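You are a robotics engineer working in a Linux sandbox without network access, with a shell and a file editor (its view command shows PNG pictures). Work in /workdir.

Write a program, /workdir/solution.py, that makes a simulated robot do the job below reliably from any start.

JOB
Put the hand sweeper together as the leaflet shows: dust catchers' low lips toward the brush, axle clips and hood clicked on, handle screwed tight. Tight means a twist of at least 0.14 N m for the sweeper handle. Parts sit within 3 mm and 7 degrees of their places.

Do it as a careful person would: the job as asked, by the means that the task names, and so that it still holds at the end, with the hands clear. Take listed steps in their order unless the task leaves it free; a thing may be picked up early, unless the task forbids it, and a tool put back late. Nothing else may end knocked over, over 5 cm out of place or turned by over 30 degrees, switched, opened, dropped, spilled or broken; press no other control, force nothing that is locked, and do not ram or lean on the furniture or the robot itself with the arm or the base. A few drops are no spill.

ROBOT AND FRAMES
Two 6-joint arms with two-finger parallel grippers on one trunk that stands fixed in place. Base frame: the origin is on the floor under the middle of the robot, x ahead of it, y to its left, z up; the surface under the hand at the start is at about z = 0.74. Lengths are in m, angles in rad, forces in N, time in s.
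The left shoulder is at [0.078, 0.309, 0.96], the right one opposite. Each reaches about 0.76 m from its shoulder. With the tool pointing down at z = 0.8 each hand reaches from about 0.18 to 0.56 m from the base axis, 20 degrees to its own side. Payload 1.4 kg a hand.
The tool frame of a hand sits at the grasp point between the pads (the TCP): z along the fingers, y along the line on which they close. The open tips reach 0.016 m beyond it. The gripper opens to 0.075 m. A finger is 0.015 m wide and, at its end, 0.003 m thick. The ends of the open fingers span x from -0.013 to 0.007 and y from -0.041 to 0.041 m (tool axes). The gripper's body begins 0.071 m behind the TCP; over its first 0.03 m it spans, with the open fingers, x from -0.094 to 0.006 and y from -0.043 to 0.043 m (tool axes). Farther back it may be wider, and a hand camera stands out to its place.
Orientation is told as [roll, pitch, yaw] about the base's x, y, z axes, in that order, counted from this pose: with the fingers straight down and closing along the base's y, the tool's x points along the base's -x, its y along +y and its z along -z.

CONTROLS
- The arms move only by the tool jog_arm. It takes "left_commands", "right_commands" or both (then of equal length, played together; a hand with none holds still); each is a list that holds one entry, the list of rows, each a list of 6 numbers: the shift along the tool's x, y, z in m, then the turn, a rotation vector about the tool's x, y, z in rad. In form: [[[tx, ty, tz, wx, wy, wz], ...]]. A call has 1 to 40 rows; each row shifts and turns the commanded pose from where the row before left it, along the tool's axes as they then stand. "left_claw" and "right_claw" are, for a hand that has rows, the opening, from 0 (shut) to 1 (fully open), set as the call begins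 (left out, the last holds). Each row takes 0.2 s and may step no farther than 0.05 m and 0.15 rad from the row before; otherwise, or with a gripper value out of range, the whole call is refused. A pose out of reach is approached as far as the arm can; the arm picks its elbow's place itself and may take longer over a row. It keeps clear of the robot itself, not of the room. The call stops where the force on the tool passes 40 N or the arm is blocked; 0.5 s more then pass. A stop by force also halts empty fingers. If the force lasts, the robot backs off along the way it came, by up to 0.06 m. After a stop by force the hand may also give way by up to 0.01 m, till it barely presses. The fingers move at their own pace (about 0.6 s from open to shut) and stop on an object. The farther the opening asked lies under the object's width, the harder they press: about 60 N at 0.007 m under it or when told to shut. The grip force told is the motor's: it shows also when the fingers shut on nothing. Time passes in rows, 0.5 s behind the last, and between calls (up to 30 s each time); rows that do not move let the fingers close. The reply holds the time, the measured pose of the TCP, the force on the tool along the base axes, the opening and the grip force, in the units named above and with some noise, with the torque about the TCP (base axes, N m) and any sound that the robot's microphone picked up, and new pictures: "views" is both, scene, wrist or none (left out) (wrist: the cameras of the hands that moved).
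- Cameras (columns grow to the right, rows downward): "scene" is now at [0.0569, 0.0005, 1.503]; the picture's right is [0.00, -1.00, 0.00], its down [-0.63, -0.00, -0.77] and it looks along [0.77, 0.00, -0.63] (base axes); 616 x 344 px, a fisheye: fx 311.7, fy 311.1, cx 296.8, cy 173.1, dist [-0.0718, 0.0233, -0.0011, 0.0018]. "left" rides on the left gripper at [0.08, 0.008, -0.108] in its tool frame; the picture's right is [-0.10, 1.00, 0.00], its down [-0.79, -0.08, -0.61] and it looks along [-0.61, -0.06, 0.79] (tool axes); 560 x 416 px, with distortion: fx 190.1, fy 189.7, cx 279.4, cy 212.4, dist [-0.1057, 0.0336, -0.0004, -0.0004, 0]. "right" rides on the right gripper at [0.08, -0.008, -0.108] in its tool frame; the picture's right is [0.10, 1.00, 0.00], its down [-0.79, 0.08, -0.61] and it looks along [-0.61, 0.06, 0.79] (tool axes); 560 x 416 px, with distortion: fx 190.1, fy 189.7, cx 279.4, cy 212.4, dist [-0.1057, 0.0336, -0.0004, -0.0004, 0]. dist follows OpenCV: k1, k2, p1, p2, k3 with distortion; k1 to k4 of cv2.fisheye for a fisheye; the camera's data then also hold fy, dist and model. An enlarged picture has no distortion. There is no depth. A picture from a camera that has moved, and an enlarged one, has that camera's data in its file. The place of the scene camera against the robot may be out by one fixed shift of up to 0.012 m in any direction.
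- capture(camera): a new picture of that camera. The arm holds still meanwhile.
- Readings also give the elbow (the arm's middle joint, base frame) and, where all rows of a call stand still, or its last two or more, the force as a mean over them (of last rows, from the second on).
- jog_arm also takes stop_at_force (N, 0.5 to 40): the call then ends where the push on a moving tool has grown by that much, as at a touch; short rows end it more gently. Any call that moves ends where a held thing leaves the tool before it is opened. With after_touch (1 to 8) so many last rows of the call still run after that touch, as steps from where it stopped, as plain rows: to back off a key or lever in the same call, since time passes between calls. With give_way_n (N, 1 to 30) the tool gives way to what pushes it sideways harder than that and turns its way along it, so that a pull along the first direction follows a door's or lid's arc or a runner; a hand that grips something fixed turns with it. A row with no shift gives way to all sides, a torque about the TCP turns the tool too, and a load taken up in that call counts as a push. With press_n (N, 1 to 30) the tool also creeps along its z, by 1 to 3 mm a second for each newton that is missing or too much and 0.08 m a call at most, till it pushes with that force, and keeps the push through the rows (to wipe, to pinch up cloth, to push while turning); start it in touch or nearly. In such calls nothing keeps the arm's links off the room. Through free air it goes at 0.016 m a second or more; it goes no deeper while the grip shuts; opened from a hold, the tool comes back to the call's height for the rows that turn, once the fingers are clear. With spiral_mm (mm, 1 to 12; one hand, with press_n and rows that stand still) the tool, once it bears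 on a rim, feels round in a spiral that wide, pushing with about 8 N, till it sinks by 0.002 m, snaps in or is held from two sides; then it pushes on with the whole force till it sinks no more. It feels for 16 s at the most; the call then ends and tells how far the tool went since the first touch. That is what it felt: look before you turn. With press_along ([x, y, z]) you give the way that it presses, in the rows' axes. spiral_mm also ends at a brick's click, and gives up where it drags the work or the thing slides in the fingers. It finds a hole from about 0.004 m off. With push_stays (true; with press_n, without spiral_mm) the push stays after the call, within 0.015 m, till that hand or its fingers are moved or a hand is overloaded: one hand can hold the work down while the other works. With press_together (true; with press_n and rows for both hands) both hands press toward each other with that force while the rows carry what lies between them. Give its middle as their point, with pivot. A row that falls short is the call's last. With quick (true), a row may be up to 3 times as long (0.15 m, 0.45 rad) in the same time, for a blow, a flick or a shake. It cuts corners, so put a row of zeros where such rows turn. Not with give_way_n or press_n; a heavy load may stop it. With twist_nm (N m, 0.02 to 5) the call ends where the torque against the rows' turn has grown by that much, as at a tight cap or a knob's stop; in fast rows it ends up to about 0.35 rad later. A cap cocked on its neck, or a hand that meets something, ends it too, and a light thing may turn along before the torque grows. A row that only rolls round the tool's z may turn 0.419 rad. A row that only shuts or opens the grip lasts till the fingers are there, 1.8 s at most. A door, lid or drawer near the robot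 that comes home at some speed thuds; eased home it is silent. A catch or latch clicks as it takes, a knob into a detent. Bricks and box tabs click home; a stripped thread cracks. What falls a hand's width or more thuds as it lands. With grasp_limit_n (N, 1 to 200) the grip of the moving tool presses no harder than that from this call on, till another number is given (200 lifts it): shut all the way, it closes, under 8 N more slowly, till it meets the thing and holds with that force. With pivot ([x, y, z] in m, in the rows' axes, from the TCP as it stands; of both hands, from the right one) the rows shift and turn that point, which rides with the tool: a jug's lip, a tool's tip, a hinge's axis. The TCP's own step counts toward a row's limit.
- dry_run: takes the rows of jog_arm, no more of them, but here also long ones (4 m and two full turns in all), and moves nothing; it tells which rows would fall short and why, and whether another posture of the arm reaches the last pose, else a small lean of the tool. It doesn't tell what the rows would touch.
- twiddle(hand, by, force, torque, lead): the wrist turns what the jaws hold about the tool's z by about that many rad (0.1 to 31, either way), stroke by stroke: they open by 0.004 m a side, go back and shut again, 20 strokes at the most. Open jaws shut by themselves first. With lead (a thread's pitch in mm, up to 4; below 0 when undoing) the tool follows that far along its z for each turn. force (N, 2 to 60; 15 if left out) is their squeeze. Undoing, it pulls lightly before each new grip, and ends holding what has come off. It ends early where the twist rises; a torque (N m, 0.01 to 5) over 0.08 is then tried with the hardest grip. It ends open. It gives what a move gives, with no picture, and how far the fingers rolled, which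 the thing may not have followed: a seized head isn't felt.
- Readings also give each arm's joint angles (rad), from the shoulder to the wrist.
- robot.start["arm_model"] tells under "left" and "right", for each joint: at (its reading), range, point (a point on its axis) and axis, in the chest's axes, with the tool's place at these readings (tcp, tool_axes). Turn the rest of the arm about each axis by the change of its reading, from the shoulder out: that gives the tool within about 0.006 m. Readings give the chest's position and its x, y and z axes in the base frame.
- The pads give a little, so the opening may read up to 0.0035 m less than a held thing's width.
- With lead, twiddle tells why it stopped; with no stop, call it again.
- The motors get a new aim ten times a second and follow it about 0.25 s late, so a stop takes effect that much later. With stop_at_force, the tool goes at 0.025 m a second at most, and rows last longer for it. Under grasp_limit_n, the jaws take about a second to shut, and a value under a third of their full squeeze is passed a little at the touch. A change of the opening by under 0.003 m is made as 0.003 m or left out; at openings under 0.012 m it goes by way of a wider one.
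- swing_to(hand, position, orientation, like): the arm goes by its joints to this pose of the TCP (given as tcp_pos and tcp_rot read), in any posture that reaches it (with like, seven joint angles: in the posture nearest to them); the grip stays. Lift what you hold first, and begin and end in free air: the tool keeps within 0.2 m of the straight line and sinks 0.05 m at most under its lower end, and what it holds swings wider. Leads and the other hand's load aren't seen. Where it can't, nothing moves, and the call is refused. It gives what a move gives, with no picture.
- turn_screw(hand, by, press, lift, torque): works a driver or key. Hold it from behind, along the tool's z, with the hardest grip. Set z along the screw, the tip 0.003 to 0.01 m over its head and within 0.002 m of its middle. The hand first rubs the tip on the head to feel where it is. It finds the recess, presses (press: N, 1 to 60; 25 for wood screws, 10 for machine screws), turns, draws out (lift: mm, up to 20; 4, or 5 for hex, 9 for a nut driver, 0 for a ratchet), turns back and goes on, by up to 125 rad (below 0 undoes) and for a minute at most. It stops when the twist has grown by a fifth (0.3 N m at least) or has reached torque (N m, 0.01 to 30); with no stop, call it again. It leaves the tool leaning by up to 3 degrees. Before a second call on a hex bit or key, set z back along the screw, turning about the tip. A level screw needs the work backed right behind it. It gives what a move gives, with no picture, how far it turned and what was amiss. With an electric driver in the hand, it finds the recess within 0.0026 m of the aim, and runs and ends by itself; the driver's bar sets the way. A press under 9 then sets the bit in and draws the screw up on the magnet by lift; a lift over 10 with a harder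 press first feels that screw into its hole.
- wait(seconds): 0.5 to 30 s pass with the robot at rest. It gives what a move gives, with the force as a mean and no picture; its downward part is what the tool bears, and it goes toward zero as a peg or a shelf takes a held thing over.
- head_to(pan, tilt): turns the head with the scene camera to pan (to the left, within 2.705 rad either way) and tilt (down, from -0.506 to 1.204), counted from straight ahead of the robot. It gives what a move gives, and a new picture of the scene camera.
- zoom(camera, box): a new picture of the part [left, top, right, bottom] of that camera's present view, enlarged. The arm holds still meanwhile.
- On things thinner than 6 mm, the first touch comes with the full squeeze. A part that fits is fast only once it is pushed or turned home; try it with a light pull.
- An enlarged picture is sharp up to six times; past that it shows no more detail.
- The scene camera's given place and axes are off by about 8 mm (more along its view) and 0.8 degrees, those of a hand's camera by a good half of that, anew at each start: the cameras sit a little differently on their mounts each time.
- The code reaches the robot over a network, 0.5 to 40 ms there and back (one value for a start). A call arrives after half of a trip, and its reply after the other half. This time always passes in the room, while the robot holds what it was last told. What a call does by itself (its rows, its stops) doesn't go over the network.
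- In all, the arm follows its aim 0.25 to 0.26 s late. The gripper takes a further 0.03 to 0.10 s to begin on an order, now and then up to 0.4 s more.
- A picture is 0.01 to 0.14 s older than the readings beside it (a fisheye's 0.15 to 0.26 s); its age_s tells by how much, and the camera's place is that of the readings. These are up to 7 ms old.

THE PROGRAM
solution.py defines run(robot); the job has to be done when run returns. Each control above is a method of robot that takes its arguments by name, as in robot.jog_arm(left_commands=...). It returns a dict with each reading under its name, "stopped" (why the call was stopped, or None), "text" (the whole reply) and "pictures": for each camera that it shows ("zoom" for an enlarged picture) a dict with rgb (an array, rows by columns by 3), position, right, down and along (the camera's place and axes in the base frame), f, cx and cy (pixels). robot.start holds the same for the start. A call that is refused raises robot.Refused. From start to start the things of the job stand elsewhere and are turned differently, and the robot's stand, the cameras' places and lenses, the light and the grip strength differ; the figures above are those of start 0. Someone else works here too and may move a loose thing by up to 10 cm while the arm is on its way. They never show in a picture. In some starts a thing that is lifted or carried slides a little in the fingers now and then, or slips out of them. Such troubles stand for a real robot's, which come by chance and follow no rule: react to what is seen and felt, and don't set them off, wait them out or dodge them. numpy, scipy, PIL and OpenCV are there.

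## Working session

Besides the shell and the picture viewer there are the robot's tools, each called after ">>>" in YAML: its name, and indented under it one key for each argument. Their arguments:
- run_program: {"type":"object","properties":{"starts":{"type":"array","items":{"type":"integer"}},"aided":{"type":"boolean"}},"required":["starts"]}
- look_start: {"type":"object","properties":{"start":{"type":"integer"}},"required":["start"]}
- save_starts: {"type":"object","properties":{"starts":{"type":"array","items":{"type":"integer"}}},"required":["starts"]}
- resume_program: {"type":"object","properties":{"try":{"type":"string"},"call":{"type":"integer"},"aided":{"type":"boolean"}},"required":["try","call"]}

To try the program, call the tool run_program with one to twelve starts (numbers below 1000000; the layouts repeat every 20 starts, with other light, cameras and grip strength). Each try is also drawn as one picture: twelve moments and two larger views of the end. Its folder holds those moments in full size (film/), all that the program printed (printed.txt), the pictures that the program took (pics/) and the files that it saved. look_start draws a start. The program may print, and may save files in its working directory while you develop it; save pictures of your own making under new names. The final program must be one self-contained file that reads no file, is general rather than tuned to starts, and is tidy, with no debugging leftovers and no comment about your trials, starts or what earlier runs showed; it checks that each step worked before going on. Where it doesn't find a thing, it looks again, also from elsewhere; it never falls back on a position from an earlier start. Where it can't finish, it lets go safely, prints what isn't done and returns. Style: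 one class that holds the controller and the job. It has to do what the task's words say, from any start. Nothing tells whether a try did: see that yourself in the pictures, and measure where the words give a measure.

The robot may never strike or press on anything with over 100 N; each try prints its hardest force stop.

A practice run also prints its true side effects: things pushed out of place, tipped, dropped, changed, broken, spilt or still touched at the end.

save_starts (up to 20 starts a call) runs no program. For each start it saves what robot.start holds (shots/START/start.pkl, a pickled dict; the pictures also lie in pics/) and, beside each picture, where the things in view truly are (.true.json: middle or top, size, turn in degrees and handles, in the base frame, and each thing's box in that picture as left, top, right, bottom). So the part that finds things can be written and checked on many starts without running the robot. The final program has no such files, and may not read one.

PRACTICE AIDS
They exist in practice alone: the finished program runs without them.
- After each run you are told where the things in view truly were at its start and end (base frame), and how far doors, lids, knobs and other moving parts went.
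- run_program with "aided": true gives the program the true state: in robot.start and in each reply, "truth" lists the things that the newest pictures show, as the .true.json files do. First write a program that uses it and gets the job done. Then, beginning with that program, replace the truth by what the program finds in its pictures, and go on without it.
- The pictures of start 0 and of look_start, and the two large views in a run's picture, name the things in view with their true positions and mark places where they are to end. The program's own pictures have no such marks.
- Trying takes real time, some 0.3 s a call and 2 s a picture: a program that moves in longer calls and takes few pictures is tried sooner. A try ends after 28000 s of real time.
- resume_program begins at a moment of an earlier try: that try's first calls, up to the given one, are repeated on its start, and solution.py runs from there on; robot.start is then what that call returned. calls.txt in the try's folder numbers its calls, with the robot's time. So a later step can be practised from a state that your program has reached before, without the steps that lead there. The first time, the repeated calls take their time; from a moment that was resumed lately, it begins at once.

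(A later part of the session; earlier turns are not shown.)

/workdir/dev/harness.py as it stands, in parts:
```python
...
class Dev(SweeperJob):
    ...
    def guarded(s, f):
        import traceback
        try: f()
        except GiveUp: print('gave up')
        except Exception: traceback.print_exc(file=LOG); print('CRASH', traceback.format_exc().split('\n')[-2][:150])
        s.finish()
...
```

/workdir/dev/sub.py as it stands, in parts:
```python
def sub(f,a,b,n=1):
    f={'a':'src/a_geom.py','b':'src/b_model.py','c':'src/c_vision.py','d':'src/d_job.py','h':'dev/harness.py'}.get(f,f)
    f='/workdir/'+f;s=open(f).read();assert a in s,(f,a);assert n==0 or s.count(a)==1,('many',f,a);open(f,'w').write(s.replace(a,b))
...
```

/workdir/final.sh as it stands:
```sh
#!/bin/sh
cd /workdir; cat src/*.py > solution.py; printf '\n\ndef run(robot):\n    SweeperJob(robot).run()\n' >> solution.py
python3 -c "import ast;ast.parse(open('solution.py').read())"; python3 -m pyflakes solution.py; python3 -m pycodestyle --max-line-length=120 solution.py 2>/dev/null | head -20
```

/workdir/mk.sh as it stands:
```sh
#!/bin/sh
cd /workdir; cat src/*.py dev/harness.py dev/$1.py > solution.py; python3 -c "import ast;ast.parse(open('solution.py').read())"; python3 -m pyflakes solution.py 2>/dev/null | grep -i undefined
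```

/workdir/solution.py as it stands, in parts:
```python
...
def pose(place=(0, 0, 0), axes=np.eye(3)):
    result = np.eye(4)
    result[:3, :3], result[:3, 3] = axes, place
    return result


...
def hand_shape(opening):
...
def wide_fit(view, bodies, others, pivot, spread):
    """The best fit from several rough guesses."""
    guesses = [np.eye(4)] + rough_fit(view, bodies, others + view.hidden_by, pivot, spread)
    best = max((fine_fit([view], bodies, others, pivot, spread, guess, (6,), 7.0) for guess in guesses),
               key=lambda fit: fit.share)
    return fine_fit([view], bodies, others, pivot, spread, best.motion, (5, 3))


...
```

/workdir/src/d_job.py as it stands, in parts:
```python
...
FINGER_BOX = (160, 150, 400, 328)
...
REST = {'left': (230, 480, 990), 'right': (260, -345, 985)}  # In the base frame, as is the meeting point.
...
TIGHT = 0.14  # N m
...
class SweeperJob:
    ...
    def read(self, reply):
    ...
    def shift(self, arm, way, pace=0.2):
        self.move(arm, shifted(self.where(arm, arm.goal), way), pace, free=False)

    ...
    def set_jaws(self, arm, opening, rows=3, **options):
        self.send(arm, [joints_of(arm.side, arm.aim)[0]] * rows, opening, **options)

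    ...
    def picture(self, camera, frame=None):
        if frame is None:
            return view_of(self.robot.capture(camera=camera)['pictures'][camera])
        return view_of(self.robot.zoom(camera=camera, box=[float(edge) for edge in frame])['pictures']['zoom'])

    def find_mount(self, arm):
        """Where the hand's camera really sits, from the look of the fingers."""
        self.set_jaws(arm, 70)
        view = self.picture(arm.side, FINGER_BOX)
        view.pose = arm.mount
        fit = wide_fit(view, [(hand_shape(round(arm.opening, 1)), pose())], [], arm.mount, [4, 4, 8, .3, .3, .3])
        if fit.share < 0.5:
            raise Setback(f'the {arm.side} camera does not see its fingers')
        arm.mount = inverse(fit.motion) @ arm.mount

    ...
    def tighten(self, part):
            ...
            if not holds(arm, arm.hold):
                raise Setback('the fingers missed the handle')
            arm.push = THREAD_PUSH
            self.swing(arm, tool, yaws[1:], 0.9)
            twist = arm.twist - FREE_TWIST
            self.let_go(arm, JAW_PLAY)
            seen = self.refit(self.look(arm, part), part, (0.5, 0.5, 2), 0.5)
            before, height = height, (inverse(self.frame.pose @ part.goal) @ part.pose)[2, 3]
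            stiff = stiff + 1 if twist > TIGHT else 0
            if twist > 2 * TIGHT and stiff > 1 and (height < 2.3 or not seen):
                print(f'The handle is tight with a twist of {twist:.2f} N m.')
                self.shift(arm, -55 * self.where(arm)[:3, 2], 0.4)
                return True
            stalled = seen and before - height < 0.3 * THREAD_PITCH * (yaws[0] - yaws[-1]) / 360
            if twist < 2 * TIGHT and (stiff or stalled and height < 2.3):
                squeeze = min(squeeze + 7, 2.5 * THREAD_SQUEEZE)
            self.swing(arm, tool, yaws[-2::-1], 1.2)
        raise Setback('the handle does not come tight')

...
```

```bash
cd /workdir && cat dev/harness.py | head -120; ls runs | tail -40
```

```text
# ================= development harness
import os, pickle, sys, time
np.set_printoptions(precision=2, suppress=True, linewidth=200)
KINDS = {k.name: k for k in (WHEEL, ROLLER, CLIP, CATCHER, COMB, HOOD, HANDLE)}


def draw(view, bodies, others=(), sc=1, spacing=4, im=None, col=(0, 255, 0)):
    if im is None:
        im = (255 * (view.rgb / 255) ** .7).astype(np.uint8)
        im = np.ascontiguousarray(cv2.resize(im, None, fx=sc, fy=sc, interpolation=cv2.INTER_CUBIC)[:, :, ::-1])
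    if bodies:
        s = edge_samples(view, bodies, list(others), spacing, most=6000)
        for u in s.pixels: cv2.circle(im, tuple(((u + .5) * sc * 16 - 8).astype(int)), 8, col, -1, cv2.LINE_8, 4)
    return im


class Counted:
    KNOWN = None
    def __init__(s, robot, n=0):
        s._r, s.n, s.start, s.Refused, s.t, s.trace = robot, n, robot.start, robot.Refused, 0, []
        s.truth = robot.start.get('truth')
    def __getattr__(s, name):
        def call(**kw):
            s.n += 1
            r = getattr(s._r, name)(**kw)
            s.t = r.get('time_s', s.t)
            s.truth = r.get('truth') or s.truth
            s.last = r
            odd = {k: v for k, v in r.items() if v and k not in ('text', 'pictures', 'truth', 'time_s') and not k.startswith(('left_', 'right_', 'chest', 'head')) and 'joints allow' not in k and not k.startswith(('stops so', 'stopped in'))}; odd.pop('stops so far', 0)
            extra = [l for l in r.get('text', '').split('\n') if l.strip() and not l.startswith(('left', 'right', 'chest', 'head', 'time_s', 'heard'))]
            extra = [l for l in extra if not l.startswith(('mean', 'stopped', 'stops so'))]; extra = [l for l in extra if 'stops so far' not in l]
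            if extra and name not in ('zoom', 'capture', 'head_to'): print(f'      #{s.n} {name} TEXT', extra, file=LOG)
            if odd: print(f'      #{s.n} {name}', odd, file=LOG)
            return r
        return call


class Saver(pickle.Pickler):
    def persistent_id(s, o):
        for k in KINDS.values():
            if o is k: return ('kind', k.name)
            if o is k.form: return ('form', k.name)
            if type(o) is SimpleNamespace and hasattr(o, 'way') and any(h is o for h in k.holds):
                for i, h in enumerate(k.holds):
                    if h is o: return ('hold', k.name, i)
            if type(o) is np.ndarray and o.shape == (4, 4):
                for i, g in enumerate(k.goals):
                    if g is o: return ('goal', k.name, i)


class Loader(pickle.Unpickler):
    def persistent_load(s, p):
        k = KINDS[p[1]]
        return k if p[0] == 'kind' else k.form if p[0] == 'form' else k.holds[p[2]] if p[0] == 'hold' else k.goals[p[2]]


def eul(T): return np.r_[T[:3, 3], Rotation.from_matrix(T[:3, :3]).as_euler('xyz', degrees=True)]


class GiveUp(Exception): pass


class Dev(SweeperJob):
    pending = None
    def __init__(s, robot, resume=None):
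        os.makedirs('ov', exist_ok=True); os.makedirs('ck', exist_ok=True)
        if resume:
            s.__dict__.update(Loader(open(resume, 'rb')).load())
            s.ground.form, s.frame.form = board_shape(), frame_shape()
            for a in s.arms: a.__dict__.setdefault('push', 0); a.__dict__.setdefault('unsure', False); a.__dict__.setdefault('unseen', 0); a.__dict__.setdefault('astray', False)
            for p in s.parts: p.failed = collections.Counter(); p.__dict__.setdefault('awkward', False); p.__dict__.setdefault('home', None); p.__dict__.setdefault('drags', 0)
            for a in s.arms:
                a.__dict__.setdefault('play', 0)
                if hasattr(a, 'hold'): a.hold.__dict__.setdefault('onward', [])
            s.robot = Counted(robot, int(os.path.basename(resume)[:-4]))
        else:
            super().__init__(Counted(robot))
            for a in s.arms: a.lens.rgb = None
    def say(s, *a): print(f'#{s.robot.n} t{s.robot.t:.0f}', *a, file=LOG, flush=True)
    def checkpoint(s, tag=''):
        s.flush()
        Saver(open(f'ck/{s.robot.n}.pkl', 'wb')).dump({k: v for k, v in s.__dict__.items() if k not in ('robot', 'pending')})
        s.say('== checkpoint', tag)
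    def flush(s):
        if s.pending:
            n, v = s.pending; s.pending = None
            B = s.bodies(); H = s.hands()
            im = draw(v, B[:2], B[2:] + H, sc=1.3, spacing=7)
            im = draw(v, B[2:], B[:2] + H, sc=1.3, im=im, col=(255, 0, 255))
            im = draw(v, H, B, sc=1.3, im=im, col=(255, 255, 0), spacing=7)
            cv2.putText(im, str(n), (4, 18), 0, .6, (255, 255, 255), 2)
            cv2.imwrite(f'ov/{n:04d}.jpg', im, [1, 88])
            pickle.dump(dict(view=SimpleNamespace(**{**vars(v), 'hidden_by': [], 'rgb': cv2.imencode('.jpg', v.rgb.astype(np.uint8), [1, 97])[1]}), hands=[(a.opening, s.where(a)) for a in s.arms], frame=s.frame.pose,
                             parts=[(p.kind.name, p.pose) for p in s.parts]), open(f'ov/{n:04d}.pkl', 'wb'))
    def picture(s, *a, **k):
        if sys._getframe(1).f_code.co_name == 'look' and len(a) == 1: return super().picture(*a, **k)
        s.flush(); v = super().picture(*a, **k); s.pending = (s.robot.n, v); return v
    def send(s, arm, aims, opening=None, **k):
        s.flush()
        try: super().send(arm, aims, opening, **k)
        finally:
            s.robot.trace.append((s.robot.n, arm.side, len(aims), arm.goal, arm.joints, arm.lead, arm.lags, joints_of(arm.side, arm.aim)[0], arm.force, arm.opening, s.robot.last.get(arm.side + '_wrist_torque')))
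            if VERBOSE > 1: s.say('   send', arm.side, len(aims), 'op', round(arm.opening, 1), 'miss', gap(tool_of(arm.side, arm.goal), tool_of(arm.side, arm.joints)), 'F', arm.force)
    def find_mount(s, arm):
        super().find_mount(arm); s.pending = None
        s.say('mount', arm.side, FITS[-1], screw_of(inverse(arm.told_mount) @ arm.mount))
    def look(s, arm, *a, **k):
        FITS.clear(); b = s.where(arm); v = super().look(arm, *a, **k)
        if VERBOSE: s.say(' look' if v.sure else ' look UNSURE', arm.side, FITS, 'at', s.where(arm)[:3, 3], 'surprise', gap(b, s.where(arm)))
        return v
    def refit(s, view, part, *a, **k):
        FITS.clear(); b = part.pose; r = super().refit(view, part, *a, **k)
        if VERBOSE: s.say('  refit', part.kind.name, FITS, eul(part.pose), 'by', gap(b, part.pose))
        return r
    def find_again(s, view, part):
        FITS.clear(); b = part.pose
        try: super().find_again(view, part)
        finally: s.say('  find', part.kind.name, FITS, None if part.pose is None else eul(part.pose))
051_start1009
051_start1010
051_start1011
051_start1012
051_start1013
051_start1014
051_start1015
051_start1016
051_start1017
051_start1018
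051_start1019
052_start1015
053_start1015
054_start1015
055_start1000
055_start1001
055_start1002
055_start1003
055_start1004
055_start1005
055_start1006
055_start1007
055_start1035
055_start1037
055_start1038
055_start1055
056_start1038
057_start1038
058_start1028
058_start1029
058_start1030
058_start1031
058_start1032
058_start1033
058_start1034
058_start1036
058_start1039
058_start1042
058_start1058
058_start1078
```

```bash
cd /workdir && sed -n 120,260p dev/harness.py | grep -n -i "twist\|tighten\|swing" ; ls runs/058_start1036; grep -h -i "twist\|swing\|stroke" runs/058_start1036/log* | tail -30
```

```text
34:    def swing(s, arm, tool, yaws, pace):
35:        super().swing(arm, tool, yaws, pace); s.say(' swing', arm.side, yaws[0], yaws[-1], 'twist', arm.twist, 'F', arm.force, 'op', round(arm.opening, 1), s.robot.last[arm.side + '_finger_force'])
calls.txt
ck
film
film.png
log.txt
ov
pics
printed.txt
solution.py
trace.pkl
#542 t914  swing right -5 -30 twist 0.07 F [-3.7 -4.2  1.2] op 26.0 55.9
#554 t942  swing left 30 -80 twist 0.06 F [-3.7 -1.5  0.6] op 26.0 20.4
#558 t951  swing left -70 40 twist -0.07 F [-2.3  3.6 -0.2] op 40.0 0.1
#560 t959  swing left 30 -80 twist 0.01 F [-4.   0.   1.5] op 26.3 21.0
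#564 t968  swing left -70 40 twist -0.07 F [-3.1  4.7 -0.4] op 40.3 0.1
#566 t975  swing left 30 -80 twist 0.05 F [-4.5  1.1  2.4] op 26.3 21.3
#570 t984  swing left -70 40 twist -0.02 F [-3.8  4.8  1.2] op 40.3 0.1
#572 t992  swing left 30 -80 twist 0.07 F [-3.6  0.6  2. ] op 26.3 20.3
#576 t1001  swing left -70 40 twist -0.04 F [-3.   3.8  0.1] op 40.3 0.0
#578 t1008  swing left 30 -80 twist 0.08 F [-6.8  1.6  2.5] op 26.3 19.3
#582 t1018  swing left -70 40 twist -0.02 F [-2.2  3.6  0.2] op 40.3 0.0
#584 t1025  swing left 30 -80 twist 0.07 F [-5.   0.   2.4] op 26.3 21.1
#588 t1034  swing left -70 40 twist -0.03 F [-3.3  3.6  0.5] op 40.3 0.1
#590 t1042  swing left 30 -80 twist 0.05 F [-2.8  0.9  1.7] op 26.3 19.7
#594 t1050  swing left -70 40 twist -0.04 F [-2.8  4.1  0.5] op 40.3 0.2
#596 t1058  swing left 30 -80 twist 0.02 F [-3.   1.5  2.6] op 26.3 20.5
#600 t1067  swing left -70 40 twist -0.06 F [-4.6  5.3 -0.6] op 40.3 0.0
#602 t1075  swing left 30 -80 twist 0.27 F [-3.7 -2.3  1.5] op 26.3 20.8
#606 t1084  swing left -70 40 twist -0.01 F [-4.1  4.9 -0.5] op 40.3 0.0
#608 t1092  swing left 30 -80 twist 0.16 F [-2.7 -2.2  1.4] op 26.0 27.1
#612 t1101  swing left -70 40 twist -0.05 F [-2.9  2.3 -0.4] op 40.0 0.1
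#614 t1109  swing left 30 -80 twist 0.2 F [-3.1 -1.7  1.9] op 26.0 30.5
#618 t1118  swing left -70 40 twist -0.01 F [-2.4  2.7 -0.7] op 40.0 0.1
#620 t1126  swing left 30 -80 twist 0.21 F [-3.1 -2.8  1.4] op 26.0 37.9
#624 t1135  swing left -70 40 twist -0.07 F [-3.7  5.8 -0.5] op 40.0 0.0
#626 t1142  swing left 30 -80 twist 0.75 F [-3.9 -3.5  1.5] op 26.0 48.3
#630 t1151  swing left -70 40 twist -0.08 F [-3.7  4.3 -1. ] op 40.0 0.0
#632 t1158  swing left 30 -80 twist 0.31 F [-4.6 -2.3  1. ] op 26.0 48.1
#636 t1167  swing left -70 40 twist -0.03 F [-2.7  4.  -0.4] op 40.0 0.0
#638 t1175  swing left 30 -80 twist 0.92 F [-3.2 -3.5  3.2] op 26.0 56.1
```

```bash
cd /workdir && for d in runs/055_* runs/058_* runs/050_* runs/049_*; do [ -f $d/log.txt ] && echo -n "$(basename $d): " && grep " swing " $d/log.txt | awk '$5>$6 && $5!=-5 {printf "%s(%d) ", $8, $NF}'; echo; done 2>/dev/null | cut -c1-220
```

```text
055_start1000: 0.06(18) 0.1(18) 0.04(18) 0.1(17) 0.06(17) 0.11(18) 0.06(17) 0.06(17) 0.23(18) 0.41(26) 
055_start1001: 0.13(18) 0.06(18) 0.04(17) 0.03(17) 0.05(18) 0.01(18) 0.08(18) 0.04(18) 0.3(18) 0.5(28) 
055_start1002: 0.03(18) 0.08(19) 0.04(18) 0.03(18) 0.05(18) 0.04(18) 0.07(17) 0.05(19) 0.23(18) 0.35(28) 0.31(28) 0.44(38) 
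055_start1003: 0.06(21) 0.02(22) 0.02(21) 0.06(20) 0.05(20) 0.06(21) -0.01(21) 0.03(21) 0.24(21) 0.3(24) 0.32(31) 0.37(37) 
055_start1004: 0.06(17) 0.08(17) 0.06(17) 0.01(17) -0.01(17) 0.05(17) 0.02(17) 0.04(16) 0.24(17) 0.19(25) 0.41(32) 0.36(32) 
055_start1005: 0.05(20) 0.04(21) 0.05(21) 0.06(20) 0.07(21) -0.01(20) 0.04(21) 0.04(21) 0.27(21) 0.16(25) 0.3(32) 0.37(37) 
055_start1006: 0.09(19) 0.07(20) 0.07(19) 0.03(19) 0.04(20) 0.06(19) 0.04(18) 0.03(19) 0.24(19) 0.26(30) 0.33(31) 0.42(39) 
055_start1007: 0.03(20) 0.06(20) 0.02(21) 0.07(20) 0.09(20) 0.0(19) 0.06(20) 0.04(20) 0.26(19) 0.26(26) 0.41(31) 
055_start1035: 0.08(18) 0.11(17) 0.03(17) 0.06(17) 0.04(17) 0.02(17) 0.03(17) 0.09(17) 0.25(17) 0.37(24) 
055_start1037: 0.05(20) 0.06(21) 0.05(20) 0.05(20) 0.09(22) 0.05(20) 0.09(21) 0.0(20) 0.29(20) 0.31(25) 0.54(32) 
055_start1038: 0.02(19) 0.09(21) 0.04(21) 0.03(20) 0.06(21) 0.08(20) 0.06(20) 0.09(21) 0.34(20) 0.37(25) 
055_start1055: -0.02(17) 0.11(17) 0.06(17) 0.05(17) 0.05(17) 0.11(18) 0.1(17) 0.05(17) 0.3(17) 0.4(26) 
058_start1028: 0.08(21) 0.06(20) 0.05(20) 0.03(19) 0.06(21) 0.03(20) 0.04(20) 0.07(20) 0.18(19) 0.21(19) 0.25(25) 0.33(30) 0.42(40) 
058_start1029: 0.03(19) 0.06(20) 0.03(21) 0.04(20) 0.0(21) 0.02(20) 0.06(21) 0.06(21) 0.25(21) 0.23(25) 0.37(32) 
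058_start1030: 0.11(20) 0.07(21) 0.08(20) 0.11(22) 0.07(21) 0.06(20) 0.05(21) 0.1(20) 0.33(21) 0.34(24) 0.54(33) 
058_start1031: 
058_start1032: 0.06(20) 0.03(21) 0.05(18) 0.04(19) 0.06(20) 0.06(19) 0.0(19) 0.05(19) 0.26(19) 0.25(30) 0.29(28) 0.48(39) 
058_start1033: 0.06(19) 0.05(19) 0.08(19) 0.04(19) 0.06(19) 0.08(19) 0.04(19) 0.09(18) 0.3(18) 0.36(30) 
058_start1034: 0.04(19) 0.06(20) 0.07(20) 0.02(19) 0.03(20) 0.05(19) 0.05(19) 0.07(19) 0.32(19) 0.24(26) 0.42(30) 
058_start1036: 0.06(20) 0.01(21) 0.05(21) 0.07(20) 0.08(19) 0.07(21) 0.05(19) 0.02(20) 0.27(20) 0.16(27) 0.2(30) 0.21(37) 0.75(48) 0.31(48) 0.92(56) 
058_start1039: 0.07(20) 0.02(20) 0.04(19) 0.01(21) 0.11(20) 0.07(19) 0.06(19) 0.04(19) 0.27(19) 0.33(25) 0.44(32) 
058_start1042: 0.06(19) 0.03(19) 0.06(19) 0.04(18) 0.06(19) 0.06(18) 0.07(18) 0.08(19) 0.21(17) 0.25(19) 0.34(29) 0.36(28) 
058_start1058: 0.07(21) 0.03(19) 0.04(19) 0.02(21) 0.01(20) 0.06(19) 0.01(21) 0.0(19) 0.34(18) 0.25(26) 0.47(30) 
058_start1078: 0.07(21) 0.08(21) 0.05(21) 0.01(21) 0.05(20) 0.0(20) 0.06(21) 0.05(20) 0.28(22) 0.34(25) 0.43(32) 
050_start80: 
050_start82: 
050_start83: 
050_start85: 
050_start87: 
050_start90: 
050_start91: 
050_start93: 
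050_start94: 
050_start96: 
050_start98: 
050_start99: 
049_start80: 
049_start82: 
049_start83: 
049_start85: 
049_start87: 
049_start90: 
049_start91: 
049_start93: 
049_start94: 
049_start96: 
049_start98: 
049_start99: 
```

```bash
cd /workdir && cat dev/sub.py && python3 - <<'EOF'
exec(open('dev/sub.py').read())
sub('d', '''        """Where the hand's camera really sits, from the look of the fingers."""
        self.set_jaws(arm, 70)
        view = self.picture(arm.side, FINGER_BOX)
        view.pose = arm.mount
        fit = wide_fit(view, [(hand_shape(round(arm.opening, 1)), pose())], [], arm.mount, [4, 4, 8, .3, .3, .3])
        if fit.share < 0.5:
''', '''        """Where the hand's camera really sits, from the look of the fingers, if need be before another background."""
        self.set_jaws(arm, 70)
        fits, spread = [], np.array([4, 4, 8, .3, .3, .3])
        while len(fits) < 3 and all(fit.share < 0.7 for fit in fits):
            if fits:
                self.shift(arm, 40 * X - 50 * Y * np.sign(REST[arm.side][1]), 0.4)
            view = self.picture(arm.side, FINGER_BOX)
            view.pose = arm.mount
            fits.append(wide_fit(view, [(hand_shape(round(arm.opening, 1)), pose())], [], arm.mount,
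                                 spread * (1 + len(fits) / 2)))
        fit = max(fits, key=lambda fit: fit.share)
        if fit.share < 0.5:
''')
sub('d', '''            stiff = stiff + 1 if twist > TIGHT else 0
''', '''            stiff += twist > TIGHT
''')
sub('d', '''            if twist < 2 * TIGHT and (stiff or stalled and height < 2.3):
''', '''            if twist < 2 * TIGHT and (twist > TIGHT or stalled and height < 2.3):
''')
EOF
sed -n 271,287p src/d_job.py; ./final.sh; awk 'length>120' solution.py; cat dev/t1.py; cat dev/off.py | head -60
```

```text
def sub(f,a,b,n=1):
    f={'a':'src/a_geom.py','b':'src/b_model.py','c':'src/c_vision.py','d':'src/d_job.py','h':'dev/harness.py'}.get(f,f)
    f='/workdir/'+f;s=open(f).read();assert a in s,(f,a);assert n==0 or s.count(a)==1,('many',f,a);open(f,'w').write(s.replace(a,b))
def cut(f,a,b,new=''):
    f='/workdir/'+{'a':'src/a_geom.py','b':'src/b_model.py','c':'src/c_vision.py','d':'src/d_job.py','h':'dev/harness.py'}.get(f,f)
    s=open(f).read();i=s.index(a);j=s.index(b,i) if b else len(s);open(f,'w').write(s[:i]+new+s[j:])
    def find_mount(self, arm):
        """Where the hand's camera really sits, from the look of the fingers, if need be before another background."""
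        self.set_jaws(arm, 70)
        fits, spread = [], np.array([4, 4, 8, .3, .3, .3])
        while len(fits) < 3 and all(fit.share < 0.7 for fit in fits):
            if fits:
                self.shift(arm, 40 * X - 50 * Y * np.sign(REST[arm.side][1]), 0.4)
            view = self.picture(arm.side, FINGER_BOX)
            view.pose = arm.mount
            fits.append(wide_fit(view, [(hand_shape(round(arm.opening, 1)), pose())], [], arm.mount,
                                 spread * (1 + len(fits) / 2)))
        fit = max(fits, key=lambda fit: fit.share)
        if fit.share < 0.5:
            raise Setback(f'the {arm.side} camera does not see its fingers')
        arm.mount = inverse(fit.motion) @ arm.mount

    def survey(self, first=False):
def run(robot):
    j=Dev(robot);j.guarded(j.run)
# offline access to the job: exec this, then j=job('runs/..../ck/N.pkl')
import glob,os,sys,json
os.chdir('/tmp')
for f in sorted(glob.glob('/workdir/src/*.py'))+['/workdir/dev/harness.py']:exec(open(f).read())
os.chdir('/workdir');LOG=sys.stdout
def job(ck):
    os.chdir('/tmp');j=Dev(SimpleNamespace(start={},Refused=Exception),'/workdir/'+ck);os.chdir('/workdir');return j
def load_pic(f):
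    from PIL import Image
    p=json.load(open(f[:-4]+'.json'));p['rgb']=np.array(Image.open(f).convert('RGB'));return p
def true_board(s):
    s%=20
    return np.array([422 if s in(3,10,12,13,15,17,19) else 522 if s in(2,18) else 472,98 if s in(7,10,11,13,15,16,19) else 148,749.])
def load_view(run,n):
    d=pickle.load(open(f'/workdir/runs/{run}/ov/{n:04d}.pkl','rb'))
    if 'view' in d:
        v=d['view'];v.rgb=cv2.imdecode(v.rgb,1).astype(np.float32)
    else:
        k=sorted(glob.glob(f'/workdir/runs/{run}/ov/*.pkl')).index(f'/workdir/runs/{run}/ov/{n:04d}.pkl')
        f=[f for f in sorted(glob.glob(f'/workdir/runs/{run}/pics/*.png')) if int(os.path.basename(f)[:3]) not in(0,3,8,10)][k]
        v=view_of(load_pic(f));v.pose=d['pose']
    v.hidden_by=[(hand_shape(round(o,1)),T) for o,T in d['hands']]
    v.bodies=[(board_shape(),pose()),(frame_shape(),d['frame'])]+[(KINDS[k].form,T) for k,T in d['parts'] if T is not None]
    v.parts=d['parts'];v.tools=[T for o,T in d['hands']]
    return v
def matched(v,form,T,B,name,size=(600,600),pad=15):
    s=edge_samples(v,[(form,T)],B+v.hidden_by,4.0);o,st=edge_candidates(v,s,3)
    ok=((np.abs(o)<1.2)&(st>0.3)).any(1)
    px=pixels_of(v,carry(T,form.dots));lo=np.maximum(px.min(0)-pad,0).astype(int);hi=np.minimum(px.max(0)+pad,v.size).astype(int)
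    sc=min(size[0]/(hi-lo)[0],size[1]/(hi-lo)[1])
    im=draw(v,[],sc=sc)
    for u,k,w in zip(s.pixels,ok,s.weight):cv2.circle(im,tuple(((u+.5)*sc*16-8).astype(int)),int(8+20*w),(0,200,0) if k else (0,0,255),-1,cv2.LINE_AA,4)
    cv2.imwrite(name,im[int(lo[1]*sc):int(hi[1]*sc),int(lo[0]*sc):int(hi[0]*sc)]);return name
def hcat(files,out='/tmp/m.jpg'):
    ims=[cv2.imread(f) for f in files];h=max(i.shape[0] for i in ims)
    cv2.imwrite(out,np.hstack([np.pad(i,((0,h-i.shape[0]),(0,4),(0,0))) for i in ims]))
python3.13: No module named pyflakes
```

```bash
cd /workdir && cat > dev/t9.py <<'EOF'
def run(robot):
    j = Dev(robot)
    j.guarded(j.get_ready)
EOF
./mk.sh t9 && sed -i 's/all(fit.share < 0.7 for fit in fits)/all(fit.share < 1.7 for fit in fits)/' solution.py && grep -n "1.7 for fit" solution.py && sed -i "s/s.say('mount', arm.side, FITS\[-1\]/s.say('mount', arm.side, FITS[-3:]/" solution.py; sed -n '/def guarded/,/^def \|^class /p' dev/harness.py | head -30
```

```text
    def guarded(s, f):
        import traceback
        try: f()
        except GiveUp: print('gave up')
        except Exception: traceback.print_exc(file=LOG); print('CRASH', traceback.format_exc().split('\n')[-2][:150])
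        s.finish()
    def finish(s):
        s.flush(); pickle.dump(s.robot.trace, open('trace.pkl', 'wb'))
        s.say('cpu', round(time.process_time()), 'offsets', [np.degrees(a.offsets) for a in s.arms], 'board', eul(s.board), 'lags', [(a.lags * 1e3).round().tolist() for a in s.arms])


FITS = []
LOG = open('log.txt', 'a')
VERBOSE = 1
MAXSET = 6
_wide = wide_fit
_fp = fit_part
def fit_part(view, kind, place, *a):
```

>>> run_program:
  starts: [1031]

```text
start 1031: the program ran to its end; ended at 52 s after 14 calls; force stops 0; side effects: none; picture: runs/059_start1031/film.png
truly, at the start (base frame, m): brush roller middle [0.352, -0.167, 0.769], turned 0.0 degrees; sweeper wheel middle [0.362, 0.188, 0.769], turned 0.0 degrees; sweeper wheel middle [0.362, 0.128, 0.769], turned 0.0 degrees; sweeper wheel middle [0.362, 0.068, 0.769], turned 0.0 degrees; sweeper wheel middle [0.362, 0.008, 0.769], turned 0.0 degrees; brush comb middle [0.417, -0.167, 0.769], turned -90.0 degrees; brush comb middle [0.457, -0.167, 0.769], turned -90.0 degrees; dust catcher middle [0.35, 0.373, 0.772], turned -90.0 degrees; dust catcher middle [0.422, 0.373, 0.772], turned -90.0 degrees; axle clip middle [0.507, -0.147, 0.768], turned 0.0 degrees; axle clip middle [0.548, -0.049, 0.753], turned -97.0 degrees; sweeper hood middle [0.547, 0.443, 0.777], turned 94.0 degrees; sweeper handle middle [0.597, -0.267, 0.82], turned -90.0 degrees; sweeper work board middle [0.472, 0.098, 0.756], turned -90.0 degrees; sweeper frame middle [0.512, 0.098, 0.766], turned -90.0 degrees
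truly, at the end (base frame, m): brush roller middle [0.352, -0.167, 0.769], turned 0.0 degrees; sweeper wheel middle [0.362, 0.188, 0.769], turned 0.0 degrees; sweeper wheel middle [0.362, 0.128, 0.769], turned 0.0 degrees; sweeper wheel middle [0.362, 0.068, 0.769], turned 0.0 degrees; sweeper wheel middle [0.362, 0.008, 0.769], turned 0.0 degrees; brush comb middle [0.417, -0.167, 0.769], turned -90.0 degrees; brush comb middle [0.457, -0.167, 0.769], turned -90.0 degrees; dust catcher middle [0.35, 0.373, 0.772], turned -90.0 degrees; dust catcher middle [0.422, 0.373, 0.772], turned -90.0 degrees; axle clip middle [0.507, -0.147, 0.768], turned 0.0 degrees; axle clip middle [0.548, -0.049, 0.753], turned -97.0 degrees; sweeper hood middle [0.547, 0.443, 0.777], turned 94.0 degrees; sweeper handle middle [0.597, -0.267, 0.82], turned -90.0 degrees; sweeper frame middle [0.512, 0.098, 0.766], turned -90.0 degrees; sweeper work board middle [0.472, 0.098, 0.756], turned -90.0 degrees; staff t-shirt middle [0.769, 0.204, 0.786], its own corners (two of the hem, then the upper outer ends) [[0.671, 0.246, 0.742], [0.702, 0.228, 0.741], [0.671, 0.165, 0.771], [0.673, 0.178, 0.744]], the middle of its top edge [0.827, 0.183, 0.819], 12% lying open
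```

```bash
cd /workdir && cut -c1-260 runs/059_start1031/log.txt; cat runs/059_start1031/printed.txt; cat runs/059_start1031/calls.txt | cut -c1-150
```

```text
#5 t5 spotted [('hood', array([  74.95,  345.43,    0.2 ,   -0.08,    0.45, -175.76])), ('dust catcher', array([-121.87,  275.62,   -0.39,    0.17,   -0.09,    0.06])), ('dust catcher', array([-49.54, 275.71,  -0.53,   0.21,  -0.28,   0.1 ])), ('axle clip', ar
#7 t38 mount left (0.92, 168) [  1.47   1.97 -11.01   0.19   0.08   0.26]
#9 t40 mount right (0.92, 194) [-1.24 -4.15  2.2  -0.31  0.3   0.17]
#11 t44  look right [(0.91, 392)] at [  51.51 -203.27  168.13] surprise [  2.08 -14.15  -1.27  -2.19  -0.05   0.53]
#14 t52  look left [(0.78, 348)] at [ 47.62 181.38 175.16] surprise [-0.75 -7.69  6.53 -0.88 -1.85  0.36]
#14 t52 cpu 40 offsets [array([-0.6 , -0.61, -0.06, -1.14, -0.45,  0.76]), array([-0.19,  0.32, -0.22,  0.61, -1.79,  0.78])] board [476.42  92.05 748.8    0.05   0.04  -0.83] lags [[[-8.0, -11.0, -8.0, -8.0, -6.0, -5.0], [8.0, 10.0, 8.0, 6.0, 6.0, 5.0]], [[-7
1 1.5 s jog_arm
2 3.3 s jog_arm
3 4.6 s head_to
4 5.7 s zoom
5 6.8 s zoom
6 38.1 s jog_arm
7 38.2 s zoom
8 40.0 s jog_arm
9 40.0 s zoom
10 43.8 s jog_arm
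11 43.9 s capture
12 48.1 s jog_arm
13 51.5 s jog_arm
14 51.6 s capture
```

```bash
cd /workdir; ./mk.sh t9; sed -i 's/all(fit.share < 0.7 for fit in fits)/all(fit.share < 1.7 for fit in fits)/' solution.py; grep -n "1.7 for fit" solution.py; sed -i "s/s.say('mount', arm.side, FITS\[-1\]/s.say('mount', arm.side, FITS[-3:]/" solution.py
```

```text
1152:        while len(fits) < 3 and all(fit.share < 1.7 for fit in fits):
```

>>> run_program:
  starts: [1031]

```text
start 1031: the program ran to its end; ended at 62 s after 23 calls; force stops 0; side effects: none; picture: runs/060_start1031/film.png
truly, at the start (base frame, m): brush roller middle [0.352, -0.167, 0.769], turned 0.0 degrees; sweeper wheel middle [0.362, 0.188, 0.769], turned 0.0 degrees; sweeper wheel middle [0.362, 0.128, 0.769], turned 0.0 degrees; sweeper wheel middle [0.362, 0.068, 0.769], turned 0.0 degrees; sweeper wheel middle [0.362, 0.008, 0.769], turned 0.0 degrees; brush comb middle [0.417, -0.167, 0.769], turned -90.0 degrees; brush comb middle [0.457, -0.167, 0.769], turned -90.0 degrees; dust catcher middle [0.35, 0.373, 0.772], turned -90.0 degrees; dust catcher middle [0.422, 0.373, 0.772], turned -90.0 degrees; axle clip middle [0.507, -0.147, 0.768], turned 0.0 degrees; axle clip middle [0.548, -0.049, 0.753], turned -97.0 degrees; sweeper hood middle [0.547, 0.443, 0.777], turned 94.0 degrees; sweeper handle middle [0.597, -0.267, 0.82], turned -90.0 degrees; sweeper work board middle [0.472, 0.098, 0.756], turned -90.0 degrees; sweeper frame middle [0.512, 0.098, 0.766], turned -90.0 degrees
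truly, at the end (base frame, m): brush roller middle [0.352, -0.167, 0.769], turned 0.0 degrees; sweeper wheel middle [0.362, 0.188, 0.769], turned 0.0 degrees; sweeper wheel middle [0.362, 0.128, 0.769], turned 0.0 degrees; sweeper wheel middle [0.362, 0.068, 0.769], turned 0.0 degrees; sweeper wheel middle [0.362, 0.008, 0.769], turned 0.0 degrees; brush comb middle [0.417, -0.167, 0.769], turned -90.0 degrees; brush comb middle [0.457, -0.167, 0.769], turned -90.0 degrees; dust catcher middle [0.35, 0.373, 0.772], turned -90.0 degrees; dust catcher middle [0.422, 0.373, 0.772], turned -90.0 degrees; axle clip middle [0.507, -0.147, 0.768], turned 0.0 degrees; axle clip middle [0.548, -0.049, 0.753], turned -97.0 degrees; sweeper hood middle [0.547, 0.443, 0.777], turned 94.0 degrees; sweeper handle middle [0.597, -0.267, 0.82], turned -90.0 degrees; sweeper frame middle [0.512, 0.098, 0.766], turned -90.0 degrees; sweeper work board middle [0.472, 0.098, 0.756], turned -90.0 degrees; staff t-shirt middle [0.769, 0.204, 0.786], its own corners (two of the hem, then the upper outer ends) [[0.671, 0.246, 0.742], [0.702, 0.228, 0.741], [0.671, 0.165, 0.771], [0.673, 0.178, 0.744]], the middle of its top edge [0.827, 0.183, 0.819], 12% lying open
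```

```bash
cd /workdir && cut -c1-200 runs/060_start1031/log.txt; cat runs/060_start1031/printed.txt; cat runs/060_start1031/calls.txt | cut -c1-150 | tr '\n' ';'
```

```text
#5 t4 spotted [('hood', array([ 74.91, 345.48,   0.2 ,   0.15,  -0.42,   4.32])), ('dust catcher', array([-121.81,  275.71,   -0.51,    0.2 ,   -0.08,    0.06])), ('dust catcher', array([-49.25, 276.0
#11 t43 mount left [(0.92, 168), (0.91, 168), (0.88, 169)] [  1.5    1.99 -10.99   0.2    0.07   0.26]
#17 t49 mount right [(0.93, 194), (0.93, 194), (0.93, 195)] [-2.18 -4.42  2.2  -0.48  0.65  0.01]
#20 t54  look right [(0.91, 391)] at [  50.98 -203.88  167.35] surprise [  1.78 -13.59  -1.25  -2.1    0.04   0.14]
#23 t62  look left [(0.76, 343)] at [ 46.19 182.64 176.49] surprise [-0.9  -8.17  6.23 -0.89 -1.93  0.46]
#23 t62 cpu 46 offsets [array([-0.66, -0.61,  0.02, -1.25, -0.41,  0.8 ]), array([-0.21,  0.34, -0.27,  0.83, -1.95,  0.36])] board [476.34  91.46 748.73   0.06   0.03  -0.84] lags [[[-8.0, -11.0, -10
1 1.5 s jog_arm;2 3.2 s jog_arm;3 4.5 s head_to;4 6.1 s zoom;5 7.3 s zoom;6 38.6 s jog_arm;7 38.7 s zoom;8 41.0 s jog_arm;9 41.0 s zoom;10 43.2 s jog_arm;11 43.3 s zoom;12 44.9 s jog_arm;13 44.9 s zoom;14 47.2 s jog_arm;15 47.2 s zoom;16 49.3 s jog_arm;17 49.4 s zoom;18 51.5 s jog_arm;19 54.1 s jog_arm;20 54.1 s capture;21 58.4 s jog_arm;22 61.8 s jog_arm;23 61.8 s capture;
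```

```bash
cd /workdir; ./final.sh 2>/dev/null; awk 'length>120' solution.py; cp solution.py dev/final_061.py; rm -rf dev/src_061; cp -r src dev/src_061; grep -n "1\.7 for\|harness\|LOG\|open(" solution.py; tail -5 solution.py; md5sum solution.py
```

```text
                print(f'The {arm.side} hand is not clear: {trouble}.')


def run(robot):
    SweeperJob(robot).run()
13688ed42bc4f4b61d2c3d31df3a9c0b  solution.py
```

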